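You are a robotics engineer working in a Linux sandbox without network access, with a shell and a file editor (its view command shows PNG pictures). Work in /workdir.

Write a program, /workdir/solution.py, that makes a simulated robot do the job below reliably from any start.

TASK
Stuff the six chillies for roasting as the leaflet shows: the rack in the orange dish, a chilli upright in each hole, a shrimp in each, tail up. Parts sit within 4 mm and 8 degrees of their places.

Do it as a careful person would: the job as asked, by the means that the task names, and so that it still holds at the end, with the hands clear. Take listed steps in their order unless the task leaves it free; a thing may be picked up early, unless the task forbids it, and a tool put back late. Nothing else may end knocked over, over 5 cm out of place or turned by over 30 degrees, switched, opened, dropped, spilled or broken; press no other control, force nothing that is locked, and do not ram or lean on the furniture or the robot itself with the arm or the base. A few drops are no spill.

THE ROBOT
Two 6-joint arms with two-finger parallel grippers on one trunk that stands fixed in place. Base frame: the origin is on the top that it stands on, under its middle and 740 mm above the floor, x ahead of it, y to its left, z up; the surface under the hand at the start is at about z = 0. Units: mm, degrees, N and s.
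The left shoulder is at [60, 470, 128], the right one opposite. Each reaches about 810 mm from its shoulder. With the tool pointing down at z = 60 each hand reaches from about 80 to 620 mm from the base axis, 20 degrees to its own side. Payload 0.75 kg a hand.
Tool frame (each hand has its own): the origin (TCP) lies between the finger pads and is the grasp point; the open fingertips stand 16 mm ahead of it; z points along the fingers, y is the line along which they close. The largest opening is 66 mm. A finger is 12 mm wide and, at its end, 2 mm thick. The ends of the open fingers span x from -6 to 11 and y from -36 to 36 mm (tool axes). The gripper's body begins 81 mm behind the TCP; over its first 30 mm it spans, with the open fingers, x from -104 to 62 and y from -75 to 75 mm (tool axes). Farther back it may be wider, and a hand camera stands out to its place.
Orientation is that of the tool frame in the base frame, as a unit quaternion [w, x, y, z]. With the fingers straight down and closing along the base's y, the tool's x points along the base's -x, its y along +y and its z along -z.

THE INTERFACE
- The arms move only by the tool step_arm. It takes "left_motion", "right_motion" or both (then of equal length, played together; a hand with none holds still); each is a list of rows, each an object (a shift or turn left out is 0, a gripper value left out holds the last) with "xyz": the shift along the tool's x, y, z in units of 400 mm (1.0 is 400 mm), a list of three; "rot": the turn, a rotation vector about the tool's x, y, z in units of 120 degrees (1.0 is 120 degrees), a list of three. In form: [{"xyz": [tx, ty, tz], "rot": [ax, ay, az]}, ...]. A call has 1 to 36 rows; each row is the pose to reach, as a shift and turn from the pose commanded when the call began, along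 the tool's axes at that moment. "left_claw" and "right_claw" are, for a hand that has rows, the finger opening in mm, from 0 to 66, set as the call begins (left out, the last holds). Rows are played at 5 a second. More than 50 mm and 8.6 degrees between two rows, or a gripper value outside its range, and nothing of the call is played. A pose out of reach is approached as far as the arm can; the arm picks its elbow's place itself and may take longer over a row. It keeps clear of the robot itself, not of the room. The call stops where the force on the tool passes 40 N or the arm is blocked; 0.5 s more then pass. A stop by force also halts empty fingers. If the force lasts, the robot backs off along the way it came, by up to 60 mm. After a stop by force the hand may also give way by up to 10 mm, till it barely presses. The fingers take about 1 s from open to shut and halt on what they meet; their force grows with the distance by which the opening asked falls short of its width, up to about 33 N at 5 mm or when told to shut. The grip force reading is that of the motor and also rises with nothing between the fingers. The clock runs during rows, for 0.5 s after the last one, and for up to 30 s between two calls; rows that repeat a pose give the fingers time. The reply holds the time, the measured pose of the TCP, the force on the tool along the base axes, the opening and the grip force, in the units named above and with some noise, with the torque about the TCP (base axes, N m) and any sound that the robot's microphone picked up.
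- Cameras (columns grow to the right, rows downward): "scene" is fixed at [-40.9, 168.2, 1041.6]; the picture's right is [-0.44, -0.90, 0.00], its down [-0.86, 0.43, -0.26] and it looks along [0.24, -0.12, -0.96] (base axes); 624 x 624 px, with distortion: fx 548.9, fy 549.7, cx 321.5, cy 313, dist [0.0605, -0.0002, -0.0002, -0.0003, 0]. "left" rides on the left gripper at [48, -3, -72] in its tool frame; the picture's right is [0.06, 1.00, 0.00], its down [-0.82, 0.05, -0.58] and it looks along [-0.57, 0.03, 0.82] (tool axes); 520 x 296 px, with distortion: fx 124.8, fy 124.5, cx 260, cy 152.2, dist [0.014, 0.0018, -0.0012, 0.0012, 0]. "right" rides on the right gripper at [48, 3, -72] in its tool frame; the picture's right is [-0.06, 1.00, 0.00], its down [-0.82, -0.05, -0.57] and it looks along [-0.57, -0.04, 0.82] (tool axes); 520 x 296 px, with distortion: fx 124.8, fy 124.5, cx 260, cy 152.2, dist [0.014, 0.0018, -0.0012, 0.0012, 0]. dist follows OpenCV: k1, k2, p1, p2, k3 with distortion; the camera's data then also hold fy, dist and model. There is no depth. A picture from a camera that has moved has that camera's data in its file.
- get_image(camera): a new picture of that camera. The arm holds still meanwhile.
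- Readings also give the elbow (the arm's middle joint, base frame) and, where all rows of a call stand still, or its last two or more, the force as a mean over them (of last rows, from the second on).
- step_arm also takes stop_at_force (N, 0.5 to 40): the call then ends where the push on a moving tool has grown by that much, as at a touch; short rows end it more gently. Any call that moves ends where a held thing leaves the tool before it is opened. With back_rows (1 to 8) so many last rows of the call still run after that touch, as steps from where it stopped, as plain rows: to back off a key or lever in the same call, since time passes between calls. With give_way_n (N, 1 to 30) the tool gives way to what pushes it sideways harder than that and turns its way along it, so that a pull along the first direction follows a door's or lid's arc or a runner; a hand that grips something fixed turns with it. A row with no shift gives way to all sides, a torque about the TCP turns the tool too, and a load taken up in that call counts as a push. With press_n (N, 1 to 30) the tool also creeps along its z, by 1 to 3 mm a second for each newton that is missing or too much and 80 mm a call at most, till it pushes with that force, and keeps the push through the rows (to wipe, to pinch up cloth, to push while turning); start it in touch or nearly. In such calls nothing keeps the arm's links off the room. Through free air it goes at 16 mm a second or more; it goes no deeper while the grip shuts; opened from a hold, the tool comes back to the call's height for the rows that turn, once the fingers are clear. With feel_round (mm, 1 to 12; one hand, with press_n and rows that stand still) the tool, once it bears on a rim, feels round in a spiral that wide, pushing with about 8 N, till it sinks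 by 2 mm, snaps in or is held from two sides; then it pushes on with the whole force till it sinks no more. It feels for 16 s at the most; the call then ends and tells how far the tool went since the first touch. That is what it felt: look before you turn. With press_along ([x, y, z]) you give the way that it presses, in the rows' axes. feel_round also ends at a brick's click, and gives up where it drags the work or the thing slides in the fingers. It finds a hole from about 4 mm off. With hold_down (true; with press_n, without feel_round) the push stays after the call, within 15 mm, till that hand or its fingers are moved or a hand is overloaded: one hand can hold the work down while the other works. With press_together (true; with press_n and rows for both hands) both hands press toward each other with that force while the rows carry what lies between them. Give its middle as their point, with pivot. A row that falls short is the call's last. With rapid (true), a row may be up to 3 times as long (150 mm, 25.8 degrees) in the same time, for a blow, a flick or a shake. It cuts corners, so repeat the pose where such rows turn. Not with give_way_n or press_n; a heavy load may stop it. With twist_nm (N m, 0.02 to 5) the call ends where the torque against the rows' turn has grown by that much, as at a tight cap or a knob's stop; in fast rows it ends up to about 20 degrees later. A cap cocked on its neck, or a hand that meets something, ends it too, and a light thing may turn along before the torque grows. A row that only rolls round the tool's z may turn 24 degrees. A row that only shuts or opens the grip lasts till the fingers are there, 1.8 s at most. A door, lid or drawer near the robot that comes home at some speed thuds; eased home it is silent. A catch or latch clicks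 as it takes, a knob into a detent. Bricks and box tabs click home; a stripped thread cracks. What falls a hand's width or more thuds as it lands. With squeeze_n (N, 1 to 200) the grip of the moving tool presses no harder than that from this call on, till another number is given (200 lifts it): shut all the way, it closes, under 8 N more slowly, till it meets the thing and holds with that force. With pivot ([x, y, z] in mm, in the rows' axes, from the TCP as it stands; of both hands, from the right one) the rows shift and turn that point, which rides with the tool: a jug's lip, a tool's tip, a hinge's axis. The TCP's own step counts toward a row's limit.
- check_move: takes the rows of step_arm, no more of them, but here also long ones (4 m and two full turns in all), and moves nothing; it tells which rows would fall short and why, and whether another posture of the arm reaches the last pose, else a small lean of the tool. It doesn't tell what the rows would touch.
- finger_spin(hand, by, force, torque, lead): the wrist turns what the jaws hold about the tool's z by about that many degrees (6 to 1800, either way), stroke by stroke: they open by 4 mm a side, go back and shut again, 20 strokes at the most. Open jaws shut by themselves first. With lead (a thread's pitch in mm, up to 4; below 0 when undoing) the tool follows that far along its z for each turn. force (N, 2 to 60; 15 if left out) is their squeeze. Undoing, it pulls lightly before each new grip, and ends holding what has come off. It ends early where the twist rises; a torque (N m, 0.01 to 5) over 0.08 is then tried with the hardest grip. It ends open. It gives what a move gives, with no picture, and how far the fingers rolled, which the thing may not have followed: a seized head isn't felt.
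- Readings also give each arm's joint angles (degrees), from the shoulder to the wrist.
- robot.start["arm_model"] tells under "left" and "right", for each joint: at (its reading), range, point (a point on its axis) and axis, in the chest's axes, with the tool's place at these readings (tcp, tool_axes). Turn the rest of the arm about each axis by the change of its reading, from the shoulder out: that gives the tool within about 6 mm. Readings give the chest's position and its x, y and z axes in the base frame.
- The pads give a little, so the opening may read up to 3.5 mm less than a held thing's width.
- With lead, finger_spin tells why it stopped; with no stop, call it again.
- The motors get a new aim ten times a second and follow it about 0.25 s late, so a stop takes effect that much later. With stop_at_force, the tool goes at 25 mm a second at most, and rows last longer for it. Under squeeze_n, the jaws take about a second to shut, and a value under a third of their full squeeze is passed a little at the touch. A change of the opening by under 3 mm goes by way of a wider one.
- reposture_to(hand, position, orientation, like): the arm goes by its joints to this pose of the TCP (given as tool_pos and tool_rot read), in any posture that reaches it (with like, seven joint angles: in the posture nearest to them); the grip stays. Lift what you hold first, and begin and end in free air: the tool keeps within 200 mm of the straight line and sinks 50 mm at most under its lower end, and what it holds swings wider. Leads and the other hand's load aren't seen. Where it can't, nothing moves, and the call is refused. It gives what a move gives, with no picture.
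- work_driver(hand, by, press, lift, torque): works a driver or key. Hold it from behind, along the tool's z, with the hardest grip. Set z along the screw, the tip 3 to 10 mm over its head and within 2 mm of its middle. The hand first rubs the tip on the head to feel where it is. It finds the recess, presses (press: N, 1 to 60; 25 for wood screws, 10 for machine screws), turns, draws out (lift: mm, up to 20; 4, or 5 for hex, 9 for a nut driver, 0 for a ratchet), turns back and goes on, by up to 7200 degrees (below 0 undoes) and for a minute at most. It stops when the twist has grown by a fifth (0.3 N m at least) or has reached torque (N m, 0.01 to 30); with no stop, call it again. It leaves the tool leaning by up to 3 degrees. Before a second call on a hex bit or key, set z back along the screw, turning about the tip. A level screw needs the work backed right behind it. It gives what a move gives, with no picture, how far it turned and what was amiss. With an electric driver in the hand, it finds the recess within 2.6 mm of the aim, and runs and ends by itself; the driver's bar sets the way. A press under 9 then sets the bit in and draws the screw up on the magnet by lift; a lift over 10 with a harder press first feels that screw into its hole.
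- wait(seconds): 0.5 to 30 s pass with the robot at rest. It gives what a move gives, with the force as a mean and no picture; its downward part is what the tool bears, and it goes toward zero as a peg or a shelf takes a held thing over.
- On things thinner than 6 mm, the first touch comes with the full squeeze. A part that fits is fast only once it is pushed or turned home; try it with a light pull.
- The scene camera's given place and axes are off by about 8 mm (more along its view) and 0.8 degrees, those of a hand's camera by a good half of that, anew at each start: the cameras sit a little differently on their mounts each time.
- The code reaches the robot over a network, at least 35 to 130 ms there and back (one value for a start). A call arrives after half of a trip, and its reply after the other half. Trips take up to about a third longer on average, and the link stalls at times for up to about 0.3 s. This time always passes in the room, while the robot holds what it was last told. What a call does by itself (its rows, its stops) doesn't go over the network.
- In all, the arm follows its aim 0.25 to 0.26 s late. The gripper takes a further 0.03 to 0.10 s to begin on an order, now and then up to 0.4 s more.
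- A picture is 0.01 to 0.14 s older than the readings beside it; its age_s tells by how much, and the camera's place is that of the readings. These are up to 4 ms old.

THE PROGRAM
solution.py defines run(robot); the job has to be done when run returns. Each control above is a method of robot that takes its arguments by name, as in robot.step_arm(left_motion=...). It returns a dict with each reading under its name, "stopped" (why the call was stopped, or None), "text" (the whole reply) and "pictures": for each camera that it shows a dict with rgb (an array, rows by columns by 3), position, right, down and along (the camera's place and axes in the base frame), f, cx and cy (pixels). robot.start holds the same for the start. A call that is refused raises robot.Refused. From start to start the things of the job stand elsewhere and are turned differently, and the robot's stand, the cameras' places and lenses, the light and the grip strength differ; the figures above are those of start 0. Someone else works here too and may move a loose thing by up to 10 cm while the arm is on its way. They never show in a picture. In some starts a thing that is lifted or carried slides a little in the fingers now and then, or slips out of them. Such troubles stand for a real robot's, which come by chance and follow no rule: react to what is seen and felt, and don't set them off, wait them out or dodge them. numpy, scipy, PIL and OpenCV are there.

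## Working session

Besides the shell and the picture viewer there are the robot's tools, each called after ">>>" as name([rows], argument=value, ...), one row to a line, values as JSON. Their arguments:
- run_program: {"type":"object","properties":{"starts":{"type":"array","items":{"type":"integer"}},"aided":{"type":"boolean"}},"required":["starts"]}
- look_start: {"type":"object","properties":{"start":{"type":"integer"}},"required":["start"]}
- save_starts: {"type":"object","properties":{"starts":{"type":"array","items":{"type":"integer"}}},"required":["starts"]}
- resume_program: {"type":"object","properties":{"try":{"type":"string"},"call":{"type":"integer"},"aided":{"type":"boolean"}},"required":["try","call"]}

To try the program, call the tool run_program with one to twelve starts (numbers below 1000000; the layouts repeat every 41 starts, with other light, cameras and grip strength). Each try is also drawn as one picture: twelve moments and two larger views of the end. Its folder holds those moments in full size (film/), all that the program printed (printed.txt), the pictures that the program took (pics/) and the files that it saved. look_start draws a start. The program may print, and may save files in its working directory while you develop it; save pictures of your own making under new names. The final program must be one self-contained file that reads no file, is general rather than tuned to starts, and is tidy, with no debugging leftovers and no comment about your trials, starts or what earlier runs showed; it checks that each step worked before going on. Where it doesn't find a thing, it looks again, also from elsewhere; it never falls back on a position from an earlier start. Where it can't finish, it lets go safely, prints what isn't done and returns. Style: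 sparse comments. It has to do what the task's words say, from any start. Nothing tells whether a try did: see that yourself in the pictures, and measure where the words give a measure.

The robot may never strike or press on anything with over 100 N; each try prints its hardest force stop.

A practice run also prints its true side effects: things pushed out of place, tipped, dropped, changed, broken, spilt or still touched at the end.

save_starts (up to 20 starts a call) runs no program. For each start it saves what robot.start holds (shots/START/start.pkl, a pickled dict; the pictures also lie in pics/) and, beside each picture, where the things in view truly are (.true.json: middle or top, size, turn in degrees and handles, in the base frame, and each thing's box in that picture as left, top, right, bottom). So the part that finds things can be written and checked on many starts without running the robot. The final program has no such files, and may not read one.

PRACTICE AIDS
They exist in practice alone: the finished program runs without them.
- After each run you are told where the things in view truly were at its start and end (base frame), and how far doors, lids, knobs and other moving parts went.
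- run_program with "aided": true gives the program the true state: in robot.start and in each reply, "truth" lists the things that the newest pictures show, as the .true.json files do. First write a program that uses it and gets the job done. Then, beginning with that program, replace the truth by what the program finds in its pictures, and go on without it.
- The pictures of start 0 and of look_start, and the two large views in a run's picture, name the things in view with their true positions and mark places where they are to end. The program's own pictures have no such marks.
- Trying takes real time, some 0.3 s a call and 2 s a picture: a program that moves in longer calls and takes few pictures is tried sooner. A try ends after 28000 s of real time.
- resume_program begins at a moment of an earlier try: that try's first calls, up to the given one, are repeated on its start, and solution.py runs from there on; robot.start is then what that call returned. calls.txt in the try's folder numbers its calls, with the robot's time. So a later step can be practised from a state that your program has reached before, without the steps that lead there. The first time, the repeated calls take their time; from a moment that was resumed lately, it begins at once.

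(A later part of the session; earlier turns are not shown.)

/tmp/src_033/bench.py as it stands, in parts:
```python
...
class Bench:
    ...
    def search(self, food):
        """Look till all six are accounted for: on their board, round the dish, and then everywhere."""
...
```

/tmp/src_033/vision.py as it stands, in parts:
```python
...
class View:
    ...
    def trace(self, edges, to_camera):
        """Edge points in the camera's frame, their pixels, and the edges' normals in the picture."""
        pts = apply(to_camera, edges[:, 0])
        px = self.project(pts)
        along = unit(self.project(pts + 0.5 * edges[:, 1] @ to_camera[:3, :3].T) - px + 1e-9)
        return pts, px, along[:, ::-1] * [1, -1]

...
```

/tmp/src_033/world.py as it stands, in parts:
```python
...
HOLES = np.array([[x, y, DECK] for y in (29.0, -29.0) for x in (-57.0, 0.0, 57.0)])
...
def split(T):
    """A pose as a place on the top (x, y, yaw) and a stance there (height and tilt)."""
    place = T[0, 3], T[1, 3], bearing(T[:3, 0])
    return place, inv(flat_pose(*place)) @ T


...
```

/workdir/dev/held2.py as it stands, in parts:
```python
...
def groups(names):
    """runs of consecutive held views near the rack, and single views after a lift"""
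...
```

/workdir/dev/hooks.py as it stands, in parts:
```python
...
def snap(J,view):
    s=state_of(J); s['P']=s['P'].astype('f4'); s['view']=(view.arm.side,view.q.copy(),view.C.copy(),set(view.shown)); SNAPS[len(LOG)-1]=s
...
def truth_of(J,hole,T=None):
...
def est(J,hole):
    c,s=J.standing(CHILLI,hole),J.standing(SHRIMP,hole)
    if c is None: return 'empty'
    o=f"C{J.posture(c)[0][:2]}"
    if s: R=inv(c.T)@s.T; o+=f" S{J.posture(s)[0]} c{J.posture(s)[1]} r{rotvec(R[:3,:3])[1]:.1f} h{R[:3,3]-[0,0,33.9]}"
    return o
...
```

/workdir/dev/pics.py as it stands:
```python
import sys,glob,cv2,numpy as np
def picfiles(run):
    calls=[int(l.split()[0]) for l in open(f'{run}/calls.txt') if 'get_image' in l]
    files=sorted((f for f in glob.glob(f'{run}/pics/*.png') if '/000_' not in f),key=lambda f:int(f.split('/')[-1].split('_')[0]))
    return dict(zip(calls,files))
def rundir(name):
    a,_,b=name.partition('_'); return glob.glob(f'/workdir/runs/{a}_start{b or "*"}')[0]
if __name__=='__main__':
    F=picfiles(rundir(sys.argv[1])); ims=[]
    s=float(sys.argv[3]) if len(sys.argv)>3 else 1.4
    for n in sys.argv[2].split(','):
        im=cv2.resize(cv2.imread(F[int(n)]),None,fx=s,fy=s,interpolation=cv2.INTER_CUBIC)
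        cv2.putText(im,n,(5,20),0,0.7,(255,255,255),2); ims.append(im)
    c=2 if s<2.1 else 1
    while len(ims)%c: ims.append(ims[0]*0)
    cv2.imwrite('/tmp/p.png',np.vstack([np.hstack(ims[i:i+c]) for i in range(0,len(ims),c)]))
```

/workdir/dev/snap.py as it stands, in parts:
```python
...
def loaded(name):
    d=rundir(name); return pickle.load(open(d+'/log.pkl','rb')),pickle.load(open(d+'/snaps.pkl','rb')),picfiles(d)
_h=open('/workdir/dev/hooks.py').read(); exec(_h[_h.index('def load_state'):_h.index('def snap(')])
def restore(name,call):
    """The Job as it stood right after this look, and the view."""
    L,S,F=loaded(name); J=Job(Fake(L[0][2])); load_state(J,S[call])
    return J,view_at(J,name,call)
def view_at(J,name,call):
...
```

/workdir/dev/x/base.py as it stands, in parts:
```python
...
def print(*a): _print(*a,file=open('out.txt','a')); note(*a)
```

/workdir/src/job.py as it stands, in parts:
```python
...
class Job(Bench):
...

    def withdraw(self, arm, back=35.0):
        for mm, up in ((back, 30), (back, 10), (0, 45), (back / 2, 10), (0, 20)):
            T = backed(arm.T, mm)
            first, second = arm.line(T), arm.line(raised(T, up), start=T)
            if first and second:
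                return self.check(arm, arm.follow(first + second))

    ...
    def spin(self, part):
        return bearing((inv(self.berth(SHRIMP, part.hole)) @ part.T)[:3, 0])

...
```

>>> run_program(starts=[25,26,27,28,32,33,34,35], aided=true)

```text
start 25: the program ran to its end; ended at 1968 s after 1155 calls; force stops 0; side effects: none; picture: runs/034_start25/film.png
truly, at the start (base frame, mm): roasting dish middle [279.0, -83.0, 13.0], turned -83.0 degrees; chilli rack middle [445.0, -106.0, 35.0], turned -88.0 degrees; hollow chilli middle [181.0, 296.0, 21.0], turned -145.0 degrees; whole shrimp middle [298.0, -335.0, 16.0], turned -175.0 degrees; hollow chilli middle [186.0, 180.0, 21.0], turned -159.0 degrees; whole shrimp middle [292.0, -451.0, 16.0], turned 171.0 degrees; hollow chilli middle [255.0, 299.0, 21.0], turned -162.0 degrees; whole shrimp middle [372.0, -339.0, 16.0], turned 168.0 degrees; hollow chilli middle [260.0, 183.0, 21.0], turned -148.0 degrees; whole shrimp middle [366.0, -454.0, 16.0], turned -178.0 degrees; hollow chilli middle [329.0, 302.0, 21.0], turned -146.0 degrees; whole shrimp middle [446.0, -342.0, 16.0], turned -176.0 degrees; hollow chilli middle [334.0, 186.0, 21.0], turned -157.0 degrees; whole shrimp middle [440.0, -458.0, 16.0], turned 173.0 degrees; chilli board middle [258.0, 241.0, 4.0], turned -88.0 degrees; shrimp board middle [369.0, -397.0, 4.0], turned -93.0 degrees
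truly, at the end (base frame, mm): roasting dish middle [279.0, -83.0, 13.0], turned -83.0 degrees; chilli rack middle [283.0, -81.0, 39.0], turned -84.0 degrees; hollow chilli middle [312.0, -78.0, 40.0], turned -11.0 degrees; whole shrimp middle [342.0, -130.0, 66.0], turned 7.0 degrees; hollow chilli middle [319.0, -134.0, 40.0], turned -47.0 degrees; whole shrimp middle [329.0, -19.0, 66.0], turned 10.0 degrees; hollow chilli middle [306.0, -20.0, 40.0], turned 174.0 degrees; whole shrimp middle [232.0, -27.0, 72.0], turned -176.0 degrees; hollow chilli middle [253.0, -85.0, 40.0], turned -4.0 degrees; whole shrimp middle [336.0, -75.0, 65.0], turned 7.0 degrees; hollow chilli middle [248.0, -27.0, 40.0], turned -12.0 degrees; whole shrimp middle [233.0, -93.0, 66.0], turned -167.0 degrees; hollow chilli middle [259.0, -141.0, 40.0], turned -49.0 degrees; whole shrimp middle [238.0, -145.0, 67.0], turned -176.0 degrees; shrimp board middle [372.0, -396.0, 4.0], turned -93.0 degrees; chilli board middle [258.0, 241.0, 4.0], turned -88.0 degrees
Setback: the fingers missed the chilli.
Setback: a chilli isn't where it was.
All six chillies are stuffed.
calls 1156 t 1967.9

start 26: the program ran to its end; ended at 1831 s after 1070 calls; force stops 0; side effects: none; picture: runs/034_start26/film.png
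truly, at the start (base frame, mm): roasting dish middle [232.0, -81.0, 13.0], turned -72.0 degrees; chilli rack middle [427.0, -130.0, 35.0], turned -82.0 degrees; hollow chilli middle [103.0, 246.0, 21.0], turned -114.0 degrees; whole shrimp middle [307.0, -333.0, 16.0], turned 178.0 degrees; hollow chilli middle [166.0, 148.0, 21.0], turned -128.0 degrees; whole shrimp middle [287.0, -447.0, 16.0], turned 164.0 degrees; hollow chilli middle [165.0, 286.0, 21.0], turned -131.0 degrees; whole shrimp middle [380.0, -346.0, 16.0], turned 161.0 degrees; hollow chilli middle [228.0, 189.0, 21.0], turned -117.0 degrees; whole shrimp middle [360.0, -460.0, 16.0], turned 175.0 degrees; hollow chilli middle [227.0, 326.0, 21.0], turned -115.0 degrees; whole shrimp middle [453.0, -358.0, 16.0], turned 177.0 degrees; hollow chilli middle [290.0, 229.0, 21.0], turned -126.0 degrees; whole shrimp middle [433.0, -473.0, 16.0], turned 166.0 degrees; chilli board middle [196.0, 237.0, 4.0], turned -57.0 degrees; shrimp board middle [370.0, -403.0, 4.0], turned -100.0 degrees
truly, at the end (base frame, mm): roasting dish middle [232.0, -81.0, 13.0], turned -71.0 degrees; chilli rack middle [238.0, -81.0, 39.0], turned -71.0 degrees; hollow chilli middle [285.0, -125.0, 40.0], turned -36.0 degrees; whole shrimp middle [307.0, -119.0, 67.0], turned 19.0 degrees; hollow chilli middle [191.0, -36.0, 40.0], turned 6.0 degrees; whole shrimp middle [271.0, -9.0, 65.0], turned 19.0 degrees; hollow chilli middle [227.0, -144.0, 40.0], turned -67.0 degrees; whole shrimp middle [171.0, -46.0, 68.0], turned -159.0 degrees; hollow chilli middle [248.0, -17.0, 40.0], turned -36.0 degrees; whole shrimp middle [289.0, -66.0, 68.0], turned 16.0 degrees; hollow chilli middle [210.0, -90.0, 40.0],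 turned -69.0 degrees; whole shrimp middle [190.0, -101.0, 68.0], turned -161.0 degrees; hollow chilli middle [267.0, -71.0, 40.0], turned -144.0 degrees; whole shrimp middle [207.0, -152.0, 66.0], turned -159.0 degrees; shrimp board middle [371.0, -403.0, 4.0], turned -100.0 degrees; chilli board middle [196.0, 237.0, 4.0], turned -57.0 degrees
All six chillies are stuffed.
calls 1071 t 1830.8

start 27: the program ran to its end; ended at 1820 s after 1050 calls; force stops 0; side effects: none; picture: runs/034_start27/film.png
truly, at the start (base frame, mm): roasting dish middle [175.0, 28.0, 13.0], turned -83.0 degrees; chilli rack middle [355.0, 65.0, 35.0], turned -101.0 degrees; hollow chilli middle [197.0, 390.0, 21.0], turned -144.0 degrees; whole shrimp middle [192.0, -243.0, 16.0], turned -166.0 degrees; hollow chilli middle [203.0, 274.0, 21.0], turned -158.0 degrees; whole shrimp middle [204.0, -358.0, 16.0], turned 180.0 degrees; hollow chilli middle [271.0, 394.0, 21.0], turned -161.0 degrees; whole shrimp middle [266.0, -235.0, 16.0], turned 177.0 degrees; hollow chilli middle [277.0, 278.0, 21.0], turned -147.0 degrees; whole shrimp middle [277.0, -351.0, 16.0], turned -169.0 degrees; hollow chilli middle [345.0, 397.0, 21.0], turned -145.0 degrees; whole shrimp middle [339.0, -228.0, 16.0], turned -167.0 degrees; hollow chilli middle [351.0, 282.0, 21.0], turned -156.0 degrees; whole shrimp middle [351.0, -343.0, 16.0], turned -178.0 degrees; chilli board middle [274.0, 336.0, 4.0], turned -87.0 degrees; chilli leaflet middle [596.0, -7.0, 133.0], turned -97.0 degrees
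truly, at the end (base frame, mm): roasting dish middle [175.0, 28.0, 13.0], turned -83.0 degrees; chilli rack middle [172.0, 24.0, 39.0], turned -83.0 degrees; hollow chilli middle [143.0, 21.0, 40.0], turned -45.0 degrees; whole shrimp middle [231.0, -25.0, 67.0], turned 6.0 degrees; hollow chilli middle [135.0, 77.0, 40.0], turned 134.0 degrees; whole shrimp middle [125.0, -35.0, 65.0], turned 179.0 degrees; hollow chilli middle [209.0, -29.0, 40.0], turned -48.0 degrees; whole shrimp middle [113.0, 72.0, 67.0], turned -175.0 degrees; hollow chilli middle [201.0, 28.0, 40.0], turned -47.0 degrees; whole shrimp middle [218.0, 29.0, 71.0], turned 6.0 degrees; hollow chilli middle [149.0, -36.0, 40.0], turned -48.0 degrees; whole shrimp middle [118.0, 19.0, 66.0], turned -171.0 degrees; hollow chilli middle [196.0, 85.0, 40.0], turned 169.0 degrees; whole shrimp middle [218.0, 87.0, 67.0], turned 7.0 degrees; chilli board middle [274.0, 336.0, 4.0], turned -87.0 degrees; shrimp board middle [271.0, -292.0, 4.0], turned -84.0 degrees
Setback: a chilli isn't where it was.
All six chillies are stuffed.
calls 1051 t 1820.5

start 28: the program ran to its end; ended at 1894 s after 1121 calls; force stops 0; side effects: none; picture: runs/034_start28/film.png
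truly, at the start (base frame, mm): roasting dish middle [252.0, 14.0, 13.0], turned -98.0 degrees; chilli rack middle [422.0, -20.0, 35.0], turned -87.0 degrees; hollow chilli middle [259.0, 381.0, 21.0], turned -137.0 degrees; whole shrimp middle [237.0, -254.0, 16.0], turned -174.0 degrees; hollow chilli middle [280.0, 267.0, 21.0], turned -151.0 degrees; whole shrimp middle [232.0, -370.0, 16.0], turned 172.0 degrees; hollow chilli middle [332.0, 395.0, 21.0], turned -154.0 degrees; whole shrimp middle [311.0, -258.0, 16.0], turned 169.0 degrees; hollow chilli middle [353.0, 281.0, 21.0], turned -140.0 degrees; whole shrimp middle [306.0, -373.0, 16.0], turned -177.0 degrees; hollow chilli middle [404.0, 409.0, 21.0], turned -138.0 degrees; whole shrimp middle [385.0, -261.0, 16.0], turned -175.0 degrees; hollow chilli middle [426.0, 295.0, 21.0], turned -149.0 degrees; whole shrimp middle [380.0, -377.0, 16.0], turned 174.0 degrees; shrimp board middle [308.0, -316.0, 4.0], turned -92.0 degrees; chilli board middle [342.0, 338.0, 4.0], turned -79.0 degrees
truly, at the end (base frame, mm): roasting dish middle [252.0, 14.0, 13.0], turned -98.0 degrees; chilli rack middle [257.0, 13.0, 39.0], turned -97.0 degrees; hollow chilli middle [295.0, 66.0, 40.0], turned 154.0 degrees; whole shrimp middle [304.0, -50.0, 66.0], turned -8.0 degrees; hollow chilli middle [235.0, 74.0, 40.0], turned -27.0 degrees; whole shrimp middle [205.0, 21.0, 67.0], turned 175.0 degrees; hollow chilli middle [280.0, -47.0, 40.0], turned -26.0 degrees; whole shrimp middle [197.0, -38.0, 67.0], turned 171.0 degrees; hollow chilli middle [220.0, -39.0, 40.0], turned -62.0 degrees; whole shrimp middle [309.0, 4.0, 67.0], turned -17.0 degrees; hollow chilli middle [227.0, 17.0, 40.0], turned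 -24.0 degrees; whole shrimp middle [212.0, 75.0, 67.0], turned 171.0 degrees; hollow chilli middle [287.0, 9.0, 40.0], turned -3.0 degrees; whole shrimp middle [318.0, 64.0, 66.0], turned -8.0 degrees; chilli board middle [342.0, 338.0, 4.0], turned -79.0 degrees; shrimp board middle [305.0, -315.0, 4.0], turned -93.0 degrees
Setback: a chilli isn't where it was.
All six chillies are stuffed.
calls 1122 t 1893.8

start 32: the program ran to its end; ended at 1933 s after 1123 calls; force stops 0; side effects: none; picture: runs/034_start32/film.png
truly, at the start (base frame, mm): roasting dish middle [285.0, 15.0, 13.0], turned -82.0 degrees; chilli rack middle [451.0, 7.0, 35.0], turned -88.0 degrees; hollow chilli middle [196.0, 381.0, 21.0], turned -145.0 degrees; whole shrimp middle [159.0, -233.0, 16.0], turned -167.0 degrees; hollow chilli middle [201.0, 265.0, 21.0], turned -159.0 degrees; whole shrimp middle [168.0, -348.0, 16.0], turned 179.0 degrees; hollow chilli middle [269.0, 385.0, 21.0], turned -162.0 degrees; whole shrimp middle [232.0, -226.0, 16.0], turned 176.0 degrees; hollow chilli middle [275.0, 269.0, 21.0], turned -148.0 degrees; whole shrimp middle [242.0, -342.0, 16.0], turned -170.0 degrees; hollow chilli middle [343.0, 388.0, 21.0], turned -146.0 degrees; whole shrimp middle [306.0, -220.0, 16.0], turned -168.0 degrees; hollow chilli middle [349.0, 272.0, 21.0], turned -157.0 degrees; whole shrimp middle [316.0, -336.0, 16.0], turned -179.0 degrees; shrimp board middle [237.0, -284.0, 4.0], turned -85.0 degrees; chilli board middle [272.0, 327.0, 4.0], turned -87.0 degrees
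truly, at the end (base frame, mm): roasting dish middle [285.0, 15.0, 13.0], turned -81.0 degrees; chilli rack middle [285.0, 14.0, 39.0], turned -81.0 degrees; hollow chilli middle [324.0, -38.0, 40.0], turned -45.0 degrees; whole shrimp middle [348.0, -34.0, 66.0], turned 7.0 degrees; hollow chilli middle [306.0, 75.0, 40.0], turned 171.0 degrees; whole shrimp middle [242.0, -51.0, 68.0], turned -171.0 degrees; hollow chilli middle [313.0, 18.0, 40.0], turned -9.0 degrees; whole shrimp middle [241.0, 8.0, 72.0], turned -171.0 degrees; hollow chilli middle [247.0, 65.0, 40.0], turned -7.0 degrees; whole shrimp middle [327.0, 20.0, 72.0], turned 9.0 degrees; hollow chilli middle [257.0, 10.0, 40.0], turned -9.0 degrees; whole shrimp middle [224.0, 59.0, 67.0], turned -169.0 degrees; hollow chilli middle [264.0, -47.0, 40.0], turned -9.0 degrees; whole shrimp middle [329.0, 80.0, 66.0], turned 8.0 degrees; chilli board middle [272.0, 327.0, 4.0], turned -87.0 degrees; shrimp board middle [236.0, -283.0, 4.0], turned -85.0 degrees
All six chillies are stuffed.
calls 1124 t 1932.9

start 33: the program ran to its end; ended at 2049 s after 1156 calls; force stops 0; side effects: none; picture: runs/034_start33/film.png
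truly, at the start (base frame, mm): roasting dish middle [199.0, 133.0, 13.0], turned -85.0 degrees; chilli rack middle [383.0, 103.0, 35.0], turned 89.0 degrees; hollow chilli middle [234.0, 481.0, 21.0], turned -154.0 degrees; whole shrimp middle [106.0, -148.0, 16.0], turned -174.0 degrees; hollow chilli middle [220.0, 366.0, 21.0], turned -168.0 degrees; whole shrimp middle [101.0, -264.0, 16.0], turned 172.0 degrees; hollow chilli middle [307.0, 473.0, 21.0], turned -171.0 degrees; whole shrimp middle [180.0, -151.0, 16.0], turned 169.0 degrees; hollow chilli middle [294.0, 358.0, 21.0], turned -157.0 degrees; whole shrimp middle [175.0, -267.0, 16.0], turned -177.0 degrees; hollow chilli middle [381.0, 465.0, 21.0], turned -155.0 degrees; whole shrimp middle [254.0, -154.0, 16.0], turned -175.0 degrees; hollow chilli middle [367.0, 349.0, 21.0], turned -166.0 degrees; whole shrimp middle [249.0, -270.0, 16.0], turned 174.0 degrees; chilli board middle [301.0, 415.0, 4.0], turned -97.0 degrees; shrimp board middle [177.0, -209.0, 4.0], turned -92.0 degrees
truly, at the end (base frame, mm): roasting dish middle [198.0, 133.0, 13.0], turned -85.0 degrees; chilli rack middle [204.0, 135.0, 39.0], turned 95.0 degrees; hollow chilli middle [240.0, 81.0, 40.0], turned -49.0 degrees; whole shrimp middle [154.0, 190.0, 72.0], turned -176.0 degrees; hollow chilli middle [171.0, 190.0, 40.0], turned -14.0 degrees; whole shrimp middle [157.0, 73.0, 68.0], turned -173.0 degrees; hollow chilli middle [229.0, 195.0, 40.0], turned 163.0 degrees; whole shrimp middle [155.0, 135.0, 69.0], turned -173.0 degrees; hollow chilli middle [235.0, 138.0, 40.0], turned -122.0 degrees; whole shrimp middle [257.0, 138.0, 67.0], turned 4.0 degrees; hollow chilli middle [179.0, 76.0, 40.0],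 turned -13.0 degrees; whole shrimp middle [262.0, 84.0, 68.0], turned 4.0 degrees; hollow chilli middle [175.0, 133.0, 40.0], turned -14.0 degrees; whole shrimp middle [253.0, 197.0, 66.0], turned 1.0 degrees; chilli board middle [301.0, 415.0, 4.0], turned -97.0 degrees; shrimp board middle [178.0, -209.0, 4.0], turned -92.0 degrees
All six chillies are stuffed.
calls 1157 t 2048.6

start 34: the program ran to its end; ended at 1920 s after 1137 calls; force stops 0; side effects: none; picture: runs/034_start34/film.png
truly, at the start (base frame, mm): roasting dish middle [237.0, 116.0, 13.0], turned -86.0 degrees; chilli rack middle [409.0, 120.0, 35.0], turned 79.0 degrees; hollow chilli middle [278.0, 469.0, 21.0], turned -152.0 degrees; whole shrimp middle [151.0, -170.0, 16.0], turned -149.0 degrees; hollow chilli middle [269.0, 354.0, 21.0], turned -166.0 degrees; whole shrimp middle [196.0, -277.0, 16.0], turned -163.0 degrees; hollow chilli middle [352.0, 463.0, 21.0], turned -169.0 degrees; whole shrimp middle [219.0, -142.0, 16.0], turned -166.0 degrees; hollow chilli middle [343.0, 348.0, 21.0], turned -155.0 degrees; whole shrimp middle [264.0, -249.0, 16.0], turned -152.0 degrees; hollow chilli middle [426.0, 457.0, 21.0], turned -153.0 degrees; whole shrimp middle [288.0, -113.0, 16.0], turned -150.0 degrees; hollow chilli middle [416.0, 341.0, 21.0], turned -164.0 degrees; whole shrimp middle [333.0, -220.0, 16.0], turned -161.0 degrees; shrimp board middle [242.0, -195.0, 4.0], turned -67.0 degrees; chilli board middle [347.0, 405.0, 4.0], turned -95.0 degrees
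truly, at the end (base frame, mm): roasting dish middle [237.0, 116.0, 13.0], turned -86.0 degrees; chilli rack middle [234.0, 114.0, 39.0], turned 94.0 degrees; hollow chilli middle [208.0, 55.0, 40.0], turned -21.0 degrees; whole shrimp middle [287.0, 117.0, 68.0], turned 4.0 degrees; hollow chilli middle [268.0, 59.0, 40.0], turned -14.0 degrees; whole shrimp middle [283.0, 172.0, 67.0], turned 2.0 degrees; hollow chilli middle [260.0, 173.0, 40.0], turned 166.0 degrees; whole shrimp middle [186.0, 168.0, 72.0], turned -175.0 degrees; hollow chilli middle [264.0, 116.0, 40.0], turned -14.0 degrees; whole shrimp middle [291.0, 61.0, 67.0], turned 4.0 degrees; hollow chilli middle [204.0, 112.0, 40.0], turned -11.0 degrees; whole shrimp middle [184.0, 54.0, 67.0], turned 178.0 degrees; hollow chilli middle [201.0, 169.0, 40.0], turned -14.0 degrees; whole shrimp middle [180.0, 109.0, 66.0], turned -172.0 degrees; chilli board middle [347.0, 405.0, 4.0], turned -95.0 degrees; shrimp board middle [248.0, -191.0, 4.0], turned -67.0 degrees
All six chillies are stuffed.
calls 1138 t 1919.7

start 35: the program ran to its end; ended at 1998 s after 1188 calls; force stops 0; side effects: none; picture: runs/034_start35/film.png
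truly, at the start (base frame, mm): roasting dish middle [275.0, 8.0, 13.0], turned -90.0 degrees; chilli rack middle [439.0, 33.0, 35.0], turned -85.0 degrees; hollow chilli middle [206.0, 384.0, 21.0], turned -157.0 degrees; whole shrimp middle [233.0, -258.0, 16.0], turned -154.0 degrees; hollow chilli middle [187.0, 270.0, 21.0], turned -171.0 degrees; whole shrimp middle [268.0, -369.0, 16.0], turned -168.0 degrees; hollow chilli middle [279.0, 372.0, 21.0], turned -174.0 degrees; whole shrimp middle [303.0, -236.0, 16.0], turned -171.0 degrees; hollow chilli middle [260.0, 257.0, 21.0], turned -160.0 degrees; whole shrimp middle [339.0, -346.0, 16.0], turned -157.0 degrees; hollow chilli middle [352.0, 359.0, 21.0], turned -158.0 degrees; whole shrimp middle [374.0, -213.0, 16.0], turned -155.0 degrees; hollow chilli middle [333.0, 245.0, 21.0], turned -169.0 degrees; whole shrimp middle [409.0, -324.0, 16.0], turned -166.0 degrees; shrimp board middle [321.0, -291.0, 4.0], turned -72.0 degrees; chilli board middle [269.0, 314.0, 4.0], turned -100.0 degrees
truly, at the end (base frame, mm): roasting dish middle [275.0, 7.0, 13.0], turned -90.0 degrees; chilli rack middle [274.0, 4.0, 39.0], turned -90.0 degrees; hollow chilli middle [304.0, -53.0, 40.0], turned -55.0 degrees; whole shrimp middle [326.0, -55.0, 67.0], turned -1.0 degrees; hollow chilli middle [303.0, 4.0, 40.0], turned -19.0 degrees; whole shrimp middle [327.0, 61.0, 66.0], turned -3.0 degrees; hollow chilli middle [304.0, 61.0, 40.0], turned 162.0 degrees; whole shrimp middle [328.0, 5.0, 65.0], turned 0.0 degrees; hollow chilli middle [244.0, 62.0, 40.0], turned 11.0 degrees; whole shrimp middle [221.0, 58.0, 66.0], turned -172.0 degrees; hollow chilli middle [244.0, -53.0, 40.0], turned -70.0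 degrees; whole shrimp middle [220.0, -53.0, 66.0], turned 176.0 degrees; hollow chilli middle [244.0, 5.0, 40.0], turned -1.0 degrees; whole shrimp middle [222.0, -1.0, 68.0], turned -169.0 degrees; chilli board middle [269.0, 315.0, 4.0], turned -100.0 degrees; shrimp board middle [321.0, -291.0, 4.0], turned -72.0 degrees
Setback: a shrimp isn't where it was.
All six chillies are stuffed.
calls 1189 t 1997.6
```

```bash
cd /workdir; grep -E '#(pre|rel|stroke|tip|insp)' runs/034_start25/trace.txt | sed -e 's/  */ /g' -e 's/ z40//' | tail -n +19 | head -70 | cut -c1-170
```

```text
 528 987s #tip A 0 R2,-1,-1 C t5 | S t10 spin0 out-8.8 sd-0.3 z80 || [-3.8 -0.8]
 532 992s #pre A 0 R2,-1,-1 C t6 | S t3 spin0 out-2.7 sd-0.7 z75 || [ 0.6 0.7 35.4] [-0. -4.7 0.2]
 534 995s #rel A 0 R2,-1,-1 C t6 | S t6 spin0 out-3.7 sd-0.8 z72
 547 1016s #stroke A 0 R2,-1,-1 C t6 | S t6 spin0 out-3.7 sd-0.8 z72 || [-4.4 0.1] corner [10.8 -2.1 62.1] w 20.9 pred -2.8 right cam-1
 553 1026s #insp 0 R2,-1,-1 C t6 | S t6 spin0 out-3.7 sd-0.8 z72 || C[ 0.1 -5.3] S[ 0.1 -6.6 0.2] c[-3.4 0.9 1.8] r-1.3 h[ 0.9 1. -0.2]
 557 1036s #insp 5 R2,-1,-1 C t1 | S t9 spin2 out6.4 sd1.7 z67 || C[0.2 2.9] S[3.7 8.2 2.6] c[ 5.7 2.8 -2.2] r5.3 h[1. 3.9 0.8]
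 568 1053s #tip B 5 R2,-1,-1 C t3 | S t10 spin-1 out-7.8 sd0.2 z77 || [-3. -0.5]
 570 1056s #pre B 5 R2,-1,-1 C t6 | S t3 spin-1 out-0.7 sd0.5 z72 || [ 1.8 0.5 35.6] [-0. -4. 0.]
 572 1060s #rel B 5 R2,-1,-1 C t4 | S t4 spin-1 out-0.8 sd-0.5 z71
 580 1067s #stroke B 5 R3,-1,-1 C t6 | S t6 spin0 out-2.8 sd-0.3 z72 || [-6.3 -0.2] corner [11.1 0.1 60.1] w 17.4 pred -3.9 right cam+1
 586 1076s #insp 5 R3,-1,-1 C t6 | S t6 spin0 out-2.8 sd-0.3 z72 || C[ 0.5 -6.7] S[ 2.6 -6.9 0.3] c[-3. -0.3 2. ] r-0.3 h[ 1.6 1.1 -0.1]
 590 1086s #insp 2 R3,-1,-1 C t3 | S t9 spin7 out5.9 sd-5.2 z68 || C[-1.2 4.4] S[-7.1 6. 6.2] c[ 6. 5. -1.9] r1.6 h[ 2.6 -1.1 0.7]
 602 1105s #pre C 2 R3,-1,-1 C t1 | S t2 spin1 out1.3 sd0.4 z71 || [ 2. -0.5 35. ] [-0.1 0.3 -0.1]
 604 1108s #rel C 2 R3,-1,-1 C t4 | S t10 spin-1 out7.2 sd1.0 z67
 612 1121s #stroke C 2 R3,-1,0 C t5 | S t12 spin-2 out6.0 sd3.9 z66 || [ 4. -3.1] corner [15.1 0.3 71.9] w 20.0 pred 2.2 right cam+1
 618 1135s #insp 2 R3,-1,0 C t5 | S t11 spin-2 out5.8 sd4.9 z67 || C[3. 4.5] S[ 2.4 10.1 -2.8] c[ 6.2 -4.4 -3. ] r5.5 h[ 0.4 -1.8 0.8]
 622 1145s #insp 3 R3,-1,0 C t1 | S t8 spin-2 out5.2 sd-1.8 z68 || C[0.1 2.2] S[-0. 6.5 -1.4] c[ 5.2 -1.2 -1.6] r4.3 h[ 1.4 -0.7 0.7]
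 637 1174s #pre D 3 R3,-1,0 C t6 | S t2 spin-1 out-0.6 sd-0.1 z71 || [ 1.7 0.3 34.6] [ 0.1 -2.5 -0.2]
 639 1178s #rel D 3 R3,-1,0 C t5 | S t5 spin-1 out-2.0 sd-2.9 z71
 649 1188s #stroke D 3 R3,-1,0 C t5 | S t5 spin-1 out-2.0 sd-2.9 z71 || [-3. -2.] corner [11. -0.8 63.2] w 18.8 pred -3.5 left cam+1
 652 1190s #stroke D 3 R3,-1,0 C t6 | S t6 spin-1 out-2.8 sd-1.8 z72 || [-4.6 -0.7] corner [10.2 -0.6 63.9] w 18.6 pred -4.6 left cam+1
 658 1202s #insp 3 R3,-1,0 C t6 | S t6 spin-1 out-2.8 sd-1.8 z72 || C[ 0.1 -5.8] S[-0.2 -6.8 -1.8] c[-2.8 -2.3 2.2] r-1.1 h[ 1.8 -1.9 0.1]
 662 1211s #insp 1 R3,-1,0 C t4 | S t10 spin-5 out6.2 sd1.5 z67 || C[0.6 4.3] S[-2.9 9.4 -3.6] c[ 6.3 -0.6 -3.7] r5.1 h[ 0.9 -0.7 -0.2]
 677 1236s #tip A 1 R3,-1,0 C t2 | S t12 spin-1 out-8.0 sd2.8 z79 || [-2. -0.4]
 679 1237s #tip A 1 R3,-1,0 C t5 | S t11 spin0 out-9.0 sd2.6 z79 || [-3.4 -0.6]
 681 1240s #pre A 1 R3,-1,0 C t6 | S t4 spin-1 out-0.6 sd-0.3 z75 || [ 1.5 0.7 35.8] [ 0.3 -4.5 -0.2]
 683 1244s #rel A 1 R3,-1,0 C t5 | S t6 spin0 out2.9 sd4.1 z70
 693 1254s #stroke A 1 R2,-2,0 C t3 | S t8 spin2 out5.0 sd3.4 z69 || [ 0.1 -2.2] corner [13.2 -0.1 63. ] w 16.1 pred -1.8 right cam-1
 699 1264s #insp 1 R2,-2,0 C t3 | S t8 spin2 out5.0 sd3.4 z69 || C[-0.4 -2. ] S[6.2 4.1 2.4] c[ 4.2 -3.1 -0.7] r6.0 h[ 0.1 2.2 -1.3]
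 703 1274s #insp 4 R2,-2,0 C t3 | S t10 spin1 out4.0 sd4.8 z68 || C[-2.3 3. ] S[-5. 6. 2.1] c[ 4.7 5.1 -1.8] r3.0 h[1.2 1.4 0.6]
 715 1292s #tip B 4 R2,-2,0 C t3 | S t8 spin0 out-6.7 sd0.1 z76 || [-1.6 1.6]
 717 1293s #tip B 4 R2,-2,0 C t6 | S t8 spin0 out-8.8 sd-0.7 z76 || [-4. 1.2]
 722 1299s #pre B 4 R2,-2,0 C t2 | S t3 spin0 out-0.7 sd-0.6 z71 || [ 2.4 -0.5 34.3] [ 0.3 -5.5 0.1]
 724 1302s #rel B 4 R2,-2,0 C t0 | S t6 spin-1 out5.3 sd-0.4 z68
 732 1310s #stroke B 4 R2,-2,0 C t1 | S t8 spin0 out5.3 sd-0.4 z68 || [1.9 0.1] corner [ 9.2 -0.5 63.6] w 22.4 pred -3.9 right cam-1
 735 1313s #stroke B 4 R2,-2,0 C t1 | S t8 spin0 out5.3 sd-0.4 z68 || [ 2. -0.] corner [ 9.1 -0.1 63.4] w 28.2 pred 0.2 right cam-1
 738 1315s #stroke B 4 R2,-2,0 C t1 | S t8 spin0 out5.3 sd-0.4 z68 || [1.6 0.1] corner [ 8.7 -0.3 63.7] w 28.9 pred 0.4 right cam-1
 741 1317s #stroke B 4 R2,-2,0 C t1 | S t8 spin0 out5.3 sd-0.4 z68 || [ 1.6 -0.2] corner [ 9.2 -0.7 63.6] w 28.8 pred 1.0 right cam-1
 747 1331s #insp 4 R2,-2,0 C t1 | S t8 spin1 out5.3 sd-0.4 z68 || C[0.1 3. ] S[-0.4 5.8 1.3] c[ 6. -0.1 -1.8] r2.9 h[ 2.5 -0.7 0.3]
 751 1339s #insp 0 R2,-2,0 C t1 | S t9 spin1 out6.5 sd-0.9 z67 || C[-0.2 2.8] S[0.1 7.8 0.8] c[ 5.4 1.3 -2.2] r5.0 h[0.9 1. 0.6]
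 767 1364s #pre D 0 R2,-2,0 C t4 | S t1 spin1 out-1.7 sd-0.6 z70 || [ 1.5 -0.2 33.8] [ 0.1 -2.5 -0.1]
 769 1367s #rel D 0 R2,-2,0 C t4 | S t4 spin1 out-3.0 sd2.3 z71
 779 1377s #stroke D 0 R3,-2,-1 C t6 | S t6 spin1 out-4.9 sd1.1 z72 || [-4.3 -0.3] corner [10.1 1.1 62.7] w 19.3 pred -4.4 right cam-1
 785 1387s #insp 0 R3,-2,-1 C t6 | S t6 spin1 out-4.9 sd1.1 z72 || C[-0.1 -5.1] S[-0. -6.3 0.1] c[-3.6 -1.1 1.7] r-1.3 h[ 0.5 -1.1 -0.2]
 789 1396s #insp 5 R3,-2,-1 C t2 | S t10 spin1 out6.3 sd0.7 z67 || C[-0.1 3.5] S[-0.5 8.5 0.9] c[ 6.3 1.1 -3. ] r5.1 h[1.4 0.5 0.2]
 801 1415s #tip A 5 R2,-2,0 C t4 | S t11 spin0 out-8.8 sd-0.2 z77 || [-3.5 0.2]
 805 1420s #pre A 5 R2,-2,0 C t5 | S t5 spin0 out-2.7 sd0.7 z71 || [ 1. -0.1 33.6] [-0.2 -4.5 -0.3]
 807 1423s #rel A 5 R2,-2,0 C t4 | S t4 spin0 out-2.8 sd-0.3 z71
 816 1432s #stroke A 5 R2,-2,-1 C t4 | S t4 spin1 out-2.8 sd-0.3 z71 || [-2.6 -0.7] corner [11.4 -0.3 63. ] w 17.5 pred -3.6 right cam-1
 819 1434s #stroke A 5 R3,-2,0 C t6 | S t6 spin0 out-2.8 sd-1.0 z72 || [-5.2 -0.3] corner [10.7 -1.1 63.2] w 15.7 pred -5.1 right cam-1
 825 1448s #insp 5 R3,-2,0 C t6 | S t6 spin0 out-2.8 sd-1.0 z72 || C[ 1. -6.4] S[ 3. -7.2 0.5] c[-3.6 -0.4 1.6] r-0.7 h[ 1.1 1.3 -0.5]
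 829 1458s #insp 2 R3,-2,0 C t5 | S t13 spin-2 out6.1 sd2.9 z66 || C[0.7 5.7] S[ 2.2 11.9 -1.9] c[ 6.8 -3. -3.9] r6.2 h[-0.1 -1. 0.6]
 843 1478s #tip B 2 R3,-2,0 C t1 | S t11 spin-1 out-8.6 sd-0.9 z79 || [-1.7 -0.2]
 845 1479s #tip B 2 R3,-2,0 C t7 | S t10 spin-1 out-10.7 sd-0.1 z78 || [-4. -0.7]
 847 1482s #pre B 2 R3,-2,0 C t5 | S t4 spin0 out0.3 sd0.3 z72 || [ 2.5 -0.7 34.9] [ 0.1 -5.2 -0. ]
 849 1485s #rel B 2 R3,-2,0 C t3 | S t3 spin0 out1.3 sd0.4 z71
 857 1493s #stroke B 2 R1,-2,0 C t6 | S t6 spin2 out-1.8 sd1.9 z72 || [-3.9 -1. ] corner [11. -1.4 64. ] w 19.7 pred -3.1 right cam+1
 863 1508s #insp 2 R1,-2,0 C t6 | S t6 spin2 out-1.8 sd1.9 z72 || C[ 1.4 -5.3] S[ 1.3 -7. 2. ] c[-1.3 -1.3 1.8] r-1.7 h[ 3.3 -1. -0.5]
 869 1521s #insp 3 R1,-2,0 C t2 | S t9 spin-2 out5.2 sd-1.8 z67 || C[0.1 4.2] S[ 1. 8.9 -1.4] c[ 6.5 -1.3 -2.3] r4.7 h[ 1.2 -0.2 1. ]
 882 1543s #pre C 3 R1,-2,0 C t0 | S t1 spin-1 out1.4 sd-0.3 z70 || [ 3. 0.4 34.2] [ 0. -0.1 -0.2]
 884 1547s #rel C 3 R1,-2,0 C t3 | S t6 spin-1 out5.5 sd0.2 z68
 892 1555s #stroke C 3 R2,-2,-1 C t2 | S t9 spin1 out7.5 sd2.0 z67 || [2.4 0.3] corner [ 9.5 0.3 63.3] w 23.6 pred -2.9 right cam-1
 895 1558s #stroke C 3 R2,-2,-1 C t2 | S t8 spin1 out7.4 sd1.0 z68 || [ 2.1 -0. ] corner [ 9.4 -0.5 63.4] w 28.9 pred 1.3 right cam-1
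 898 1560s #stroke C 3 R2,-2,-1 C t2 | S t8 spin1 out7.4 sd1.0 z67 || [2.4 0.2] corner [ 9.1 -0.4 63.3] w 28.8 pred 0.9 right cam-1
 901 1562s #stroke C 3 R2,-2,-1 C t2 | S t9 spin1 out7.4 sd1.0 z67 || [2.5 0.2] corner [ 8.6 -0.5 63.6] w 28.3 pred -0.3 right cam-1
 907 1575s #insp 3 R2,-2,-1 C t3 | S t9 spin1 out7.4 sd1.0 z67 || C[-0.1 3.9] S[-1.4 6.5 1.4] c[ 6.6 0.5 -2.1] r2.6 h[ 2.7 -0.7 0.4]
 911 1585s #insp 1 R2,-2,-1 C t1 | S t10 spin1 out5.2 sd0.5 z67 || C[0.3 3.3] S[ 3.7 7.6 -0.3] c[ 5.7 -1.3 -2.4] r4.3 h[1.2 0.9 0.5]
 923 1605s #pre D 1 R2,-2,-1 C t5 | S t0 spin1 out-0.7 sd-0.2 z72 || [ 1.8 -0.5 35.6] [ 0. -2.5 0.2]
 925 1608s #rel D 1 R2,-2,-1 C t3 | S t5 spin2 out3.0 sd2.2 z69
 933 1618s #stroke D 1 R5,0,0 C t6 | S t14 spin1 out6.6 sd-1.5 z65 || [4.4 1.5] corner [15.3 -4. 71.5] w 17.2 pred 1.2 right cam-1
```

```bash
cd /workdir; cat dev/creep.py; grep -n "DECK\b" src/room.py src/vision.py src/world.py | head -8; grep -n "HOLES =" src/*.py; grep -n "circle(" src/world.py
```

```text
# episodes of untouched holes: how the chilli's tilt changes with time
exec(open('/workdir/dev/snap.py').read())
import re
exec(_h[_h.index('def truth_of'):_h.index('def est(')]); STATE={}
def nums(s):
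    m=re.search(r'C t(\d+) z(\d+)(?: \| S t(\d+) spin(\S+) out(\S+) sd(\S+) z(\d+))?',s); return m and [None if x is None else float(x) for x in m.groups()]
mode=sys.argv[1]
for name in sys.argv[2:]:
    L,S,F=loaded(name); ev=[]
    for l in open(rundir(name)+'/trace.txt'):
        w=l.split()
        if len(w)<3 or not w[0].isdigit(): continue
        if w[2]=='release': ev.append((int(w[0])+2,'rel',int(w[4])))
        if w[2] in('nestle','straighten'): ev.append((int(w[0])+4,'touch',int(w[3])))
        if w[2]=='stand': ev.append((int(w[0])+2,'touch',int(w[4])))
        if w[2]=='nudge_rack': ev+= [(int(w[0]),'touch',h) for h in range(6)]
    for i,k,h in ev:
        if k!='rel': continue
        j=min([a for a,b,c in ev if a>i and c==h and b=='touch']+[len(L)])
        ser=[(L[n][2]['t'],nums(truth_of(None,h,L[n][2]['truth']))) for n in range(i,min(j,len(L))) if L[n][2].get('truth') and 't' in L[n][2]]
        ser=[(t,a) for t,a in ser if a]
        if len(ser)<2 or ser[-1][0]-ser[0][0]<60: continue
        a=ser[0][1]; kind='empty' if a[2] is None else 'stand' if a[6]>=71 and abs(a[2]-a[0])<3 else 'top'
        if kind!=mode: continue
        o=f"{name} h{h} C{a[0]:.0f}"+('' if a[2] is None else f" S{a[2]:.0f} sp{a[3]:.0f} o{a[4]:.0f} s{a[5]:.0f} z{a[6]:.0f}")+':'; last=a; n=0
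        for t,b in ser:
            if mode=='stand' and b[6] is not None and b[6]<70: o+=f' FELL@{t-ser[0][0]:.0f}'; break
            if b[0]!=last[0] and n<7: o+=f' {b[0]:.0f}@{t-ser[0][0]:.0f}'; n+=1
            last=b
        else: o+=f" end@{t-ser[0][0]:.0f}"+('' if b[2] is None else f" S{b[2]:.0f} o{b[4]:.0f} s{b[5]:.0f} z{b[6]:.0f}")
        print(o)
src/world.py:5:DECK, BOARD = 42.1, 8.0
src/world.py:6:HOLES = np.array([[x, y, DECK] for y in (29.0, -29.0) for x in (-57.0, 0.0, 57.0)])
src/world.py:10:         "rack": np.vstack([rectangle(93, 58.1, DECK, 4, skip=27)] + [circle(hole, 15.35) for hole in HOLES]),
src/world.py:14:         "rack": [([-93, -58, 0], [93, 58, DECK]), ([-95, -22, 0], [-91, 22, 70]), ([91, -22, 0], [95, 22, 70])],
src/world.py:6:HOLES = np.array([[x, y, DECK] for y in (29.0, -29.0) for x in (-57.0, 0.0, 57.0)])
10:         "rack": np.vstack([rectangle(93, 58.1, DECK, 4, skip=27)] + [circle(hole, 15.35) for hole in HOLES]),
```

```bash
cd /workdir; cat > dev/ep.py <<'EOF'
# episodes after a prod: chilli tilt, shrimp out, and rack's outward shift over time
exec(open('/workdir/dev/snap.py').read())
import re
exec(_h[_h.index('def truth_of'):_h.index('def est(')]); STATE={}
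def nums(s):
    m=re.search(r'C t(\d+) z(\d+)(?: \| S t(\d+) spin(\S+) out(\S+) sd(\S+) z(\d+))?',s); return m and [None if x is None else float(x) for x in m.groups()]
def rackout(h):
    r=STATE['rack']; a=np.radians(r['yaw']); X=np.array([np.cos(a),np.sin(a)]); X*=np.sign(-X[1]); Y=np.array([-X[1],X[0]])
    return np.array(r['centre'][:2])+HOLES[h][0]*X, Y*(1 if h<3 else -1)
for name in sys.argv[1:]:
    L,S,F=loaded(name); ev=[]; pr=None
    for l in open(rundir(name)+'/trace.txt'):
        w=l.split()
        if len(w)<3 or not w[0].isdigit(): continue
        if w[2]=='prod': pr=int(w[3]); ev.append((int(w[0])+3,'touch',pr))
        if w[2]=='withdraw' and pr is not None: ev.append((int(w[0])+1,'rel',pr)); pr=None
        if w[2] in('nestle','straighten'): ev.append((int(w[0])+4,'touch',int(w[3])))
        if w[2]=='nudge_rack': ev+= [(int(w[0]),'touch',h) for h in range(6)]
    for i,k,h in ev:
        if k!='rel': continue
        j=min([a for a,b,c in ev if a>i and c==h and b=='touch']+[len(L)])
        ser=[]
        for n in range(i,min(j,len(L))):
            if L[n][2].get('truth') and 't' in L[n][2]:
                a=nums(truth_of(None,h,L[n][2]['truth']))
                if a and a[2] is not None: ser.append((L[n][2]['t'],a,rackout(h)))
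        if len(ser)<2 or ser[-1][0]-ser[0][0]<100: continue
        a=ser[0][1]
        if a[4]>2.5: continue
        t0,_,(p0,Y)=ser[0]
        o=f"{name[-2:]} h{h} S{a[2]:.0f} z{a[6]:.0f}:"; nxt=0
        for t,b,(p,_) in ser:
            fell=b[4]>3.5
            if t-t0>=nxt or fell: o+=f" {b[0]:.0f}/{b[4]:.0f}/{(p-p0)@Y:+.0f}".replace('-0','0').replace('+0','0'); nxt+=50
            if fell: o+=f' FELL@{t-t0:.0f}'; break
        print(o)
EOF
export OMP_NUM_THREADS=1; python3 dev/ep.py 034_start25 034_start26 034_start27 034_start28 034_start32 034_start33 034_start34 034_start35
```

```text
Traceback (most recent call last):
  File "/workdir/dev/ep.py", line 11, in <module>
    L,S,F=loaded(name); ev=[]; pr=None
          ~~~~~~^^^^^^
  File "<string>", line 7, in loaded
  File "/workdir/dev/pics.py", line 7, in rundir
    a,_,b=name.partition('_'); return glob.glob(f'/workdir/runs/{a}_start{b or "*"}')[0]
                                      ~~~~~~~~~~~~~~~~~~~~~~~~~~~~~~~~~~~~~~~~~~~~~~~^^^
IndexError: list index out of range
```

```bash
cd /workdir; export OMP_NUM_THREADS=1; python3 dev/ep.py 034_25 034_26 034_27 034_28 034_32 034_33 034_34 034_35
```

```text
25 h0 S6 z72: 6/-4/0 4/-3/+1 1/6/+1 FELL@95
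25 h5 S6 z72: 6/-3/0 4/-1/-1 1/6/-1 FELL@53
25 h3 S6 z72: 6/-3/0 0/5/+1 FELL@48
25 h0 S6 z72: 6/-5/0 6/-5/-1 4/-3/-1 4/-1/-3 1/5/-2 FELL@176
25 h5 S6 z72: 6/-3/0 4/-2/+2 1/6/+2 FELL@56
25 h2 S6 z72: 6/-2/0 6/-2/0 4/0/0 4/7/+3 FELL@118
25 h0 S8 z69: 6/1/0 3/4/-2 FELL@51
25 h5 S4 z70: 6/0/0 4/4/-1 FELL@45
26 h2 S6 z72: 6/-2/0 5/-2/0 5/-1/0 5/-2/-1 2/0/-1 2/2/-1 0/6/-1 FELL@282
26 h3 S5 z71: 5/-5/0 0/6/+1 FELL@47
26 h0 S6 z72: 6/-4/0 6/-4/0 3/3/0 3/4/-1 FELL@108
26 h5 S4 z70: 6/1/0 2/5/+2 FELL@50
26 h1 S6 z72: 6/-4/0 4/-3/0 2/6/+1 FELL@63
26 h4 S6 z72: 6/-2/0 5/-2/0 1/5/-1 FELL@63
26 h5 S8 z68: 6/2/0 4/3/+1 2/5/+2 FELL@58
26 h2 S6 z72: 6/-3/0 4/-1/+1 1/5/+1 FELL@56
26 h3 S8 z70: 6/-1/0 3/3/-1 2/4/-1 FELL@98
27 h5 S8 z70: 6/-1/0 6/-1/0 2/4/0 FELL@95
27 h2 S6 z72: 6/-4/0 4/3/0 4/3/0 4/6/+4 FELL@106
27 h5 S10 z67: 4/2/0 4/3/0 3/3/+1 3/4/0 FELL@112
27 h2 S6 z72: 6/-5/0 6/-5/0 6/-5/+1 5/7/+2 FELL@106
27 h3 S6 z72: 6/-3/0 6/-3/-3 1/5/-1 FELL@58
27 h4 S6 z72: 6/-4/0 6/-5/0 4/4/+1 FELL@96
27 h0 S6 z72: 6/-2/0 6/-3/-1 5/0/-2 5/8/+2 FELL@108
27 h3 S7 z70: 6/1/0 5/1/0 5/7/+4 FELL@96
28 h2 S13 z68: 4/1/0 3/2/0 0/4/0 FELL@55
28 h3 S6 z72: 6/-1/0 6/-2/-2 0/5/-1 FELL@53
28 h4 S5 z72: 6/-3/0 3/0/0 0/5/-2 FELL@56
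28 h3 S6 z72: 6/-2/0 6/-2/-1 1/6/0 FELL@54
28 h5 S5 z72: 5/-1/0 5/0/0 1/5/0 FELL@58
28 h3 S6 z72: 6/-2/0 6/-2/0 5/0/0 3/6/+3 FELL@113
32 h2 S4 z71: 4/-3/0 3/-2/0 2/-1/0 1/4/+2 FELL@106
32 h3 S6 z72: 6/-4/0 6/-4/-1 3/6/0 FELL@102
32 h4 S8 z68: 6/0/0 5/1/0 3/3/+1 4/4/+2 FELL@113
32 h0 S6 z72: 6/-3/0 6/-4/0 4/0/-1 3/0/-1 3/4/-1 FELL@179
32 h3 S6 z72: 6/-4/0 6/-4/0 1/6/0 FELL@55
32 h1 S6 z72: 6/-3/0 6/-3/-1 6/-3/-1 6/-4/-1 6/-4/-1 6/7/+3 FELL@223
32 h0 S6 z72: 6/-3/0 6/-3/0 6/-3/0 5/7/+4 FELL@117
32 h5 S4 z71: 4/0/0 7/-2/-4 2/1/-2 0/6/-3 FELL@110
33 h0 S4 z71: 4/-1/0 4/0/0 3/0/0 1/3/0 1/4/0 FELL@167
33 h5 S5 z72: 5/-1/0 5/0/0 3/4/0 FELL@53
33 h3 S5 z71: 5/-3/0 6/-4/+1 4/6/-2 FELL@59
33 h4 S9 z69: 4/2/0 3/1/-2 1/4/-2 FELL@58
33 h5 S6 z72: 6/-4/0 5/-4/0 5/-4/0 4/4/-1 FELL@107
33 h2 S6 z72: 6/-4/0 7/-5/+1 5/-2/+1 4/-2/0 3/-1/0 1/6/+1 FELL@227
33 h1 S6 z72: 6/-4/0 6/-4/0 5/-2/0 1/6/+1 FELL@106
33 h4 S6 z72: 6/-4/0 6/-4/-1 3/4/-1 FELL@54
33 h5 S5 z72: 6/-3/0 4/-2/0 4/-2/0 4/-2/0 3/-1/0 0/6/0 FELL@236
33 h2 S5 z72: 5/-3/0 5/-2/0 4/-2/0 4/-1/0 1/6/0 FELL@180
33 h3 S6 z72: 6/-2/0 6/-2/0 6/-2/0
34 h2 S5 z71: 5/-3/0 5/-2/0 2/0/0 0/4/0 FELL@127
34 h4 S6 z72: 6/-5/0 3/4/0 FELL@49
34 h5 S5 z72: 5/-4/0 5/-3/0 5/-4/0 5/-4/0 1/5/0 FELL@162
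34 h2 S6 z72: 6/-4/0 6/-4/0 5/-3/0 1/7/+1 FELL@102
34 h3 S5 z72: 5/-1/0 3/4/0 FELL@49
34 h0 S6 z72: 6/-3/0 6/-4/0 2/4/0 FELL@53
34 h3 S6 z72: 6/-4/0 6/-4/0 6/-3/-1
35 h0 S6 z72: 6/-3/0 6/-3/0 6/-3/0 7/-4/0 6/-4/0 6/-5/0 6/-5/0
35 h5 S6 z72: 6/-3/0 5/-3/0 2/5/+1 FELL@68
35 h2 S5 z69: 5/1/0 4/2/0 2/4/0 FELL@66
35 h1 S6 z72: 7/-3/0 6/-3/0 4/6/+4 FELL@99
35 h4 S6 z72: 6/-1/0 5/-1/-3 5/7/+2 FELL@53
35 h0 S5 z71: 6/-1/0 5/1/-1 3/2/0 3/3/0 1/6/-1 FELL@175
35 h5 S6 z72: 6/-3/0 3/0/+1 3/0/+1 2/5/+1 FELL@105
35 h2 S6 z72: 6/-5/0 6/-5/0 3/2/0 6/6/+5 FELL@114
35 h2 S6 z72: 6/-5/0 1/5/0 FELL@49
```

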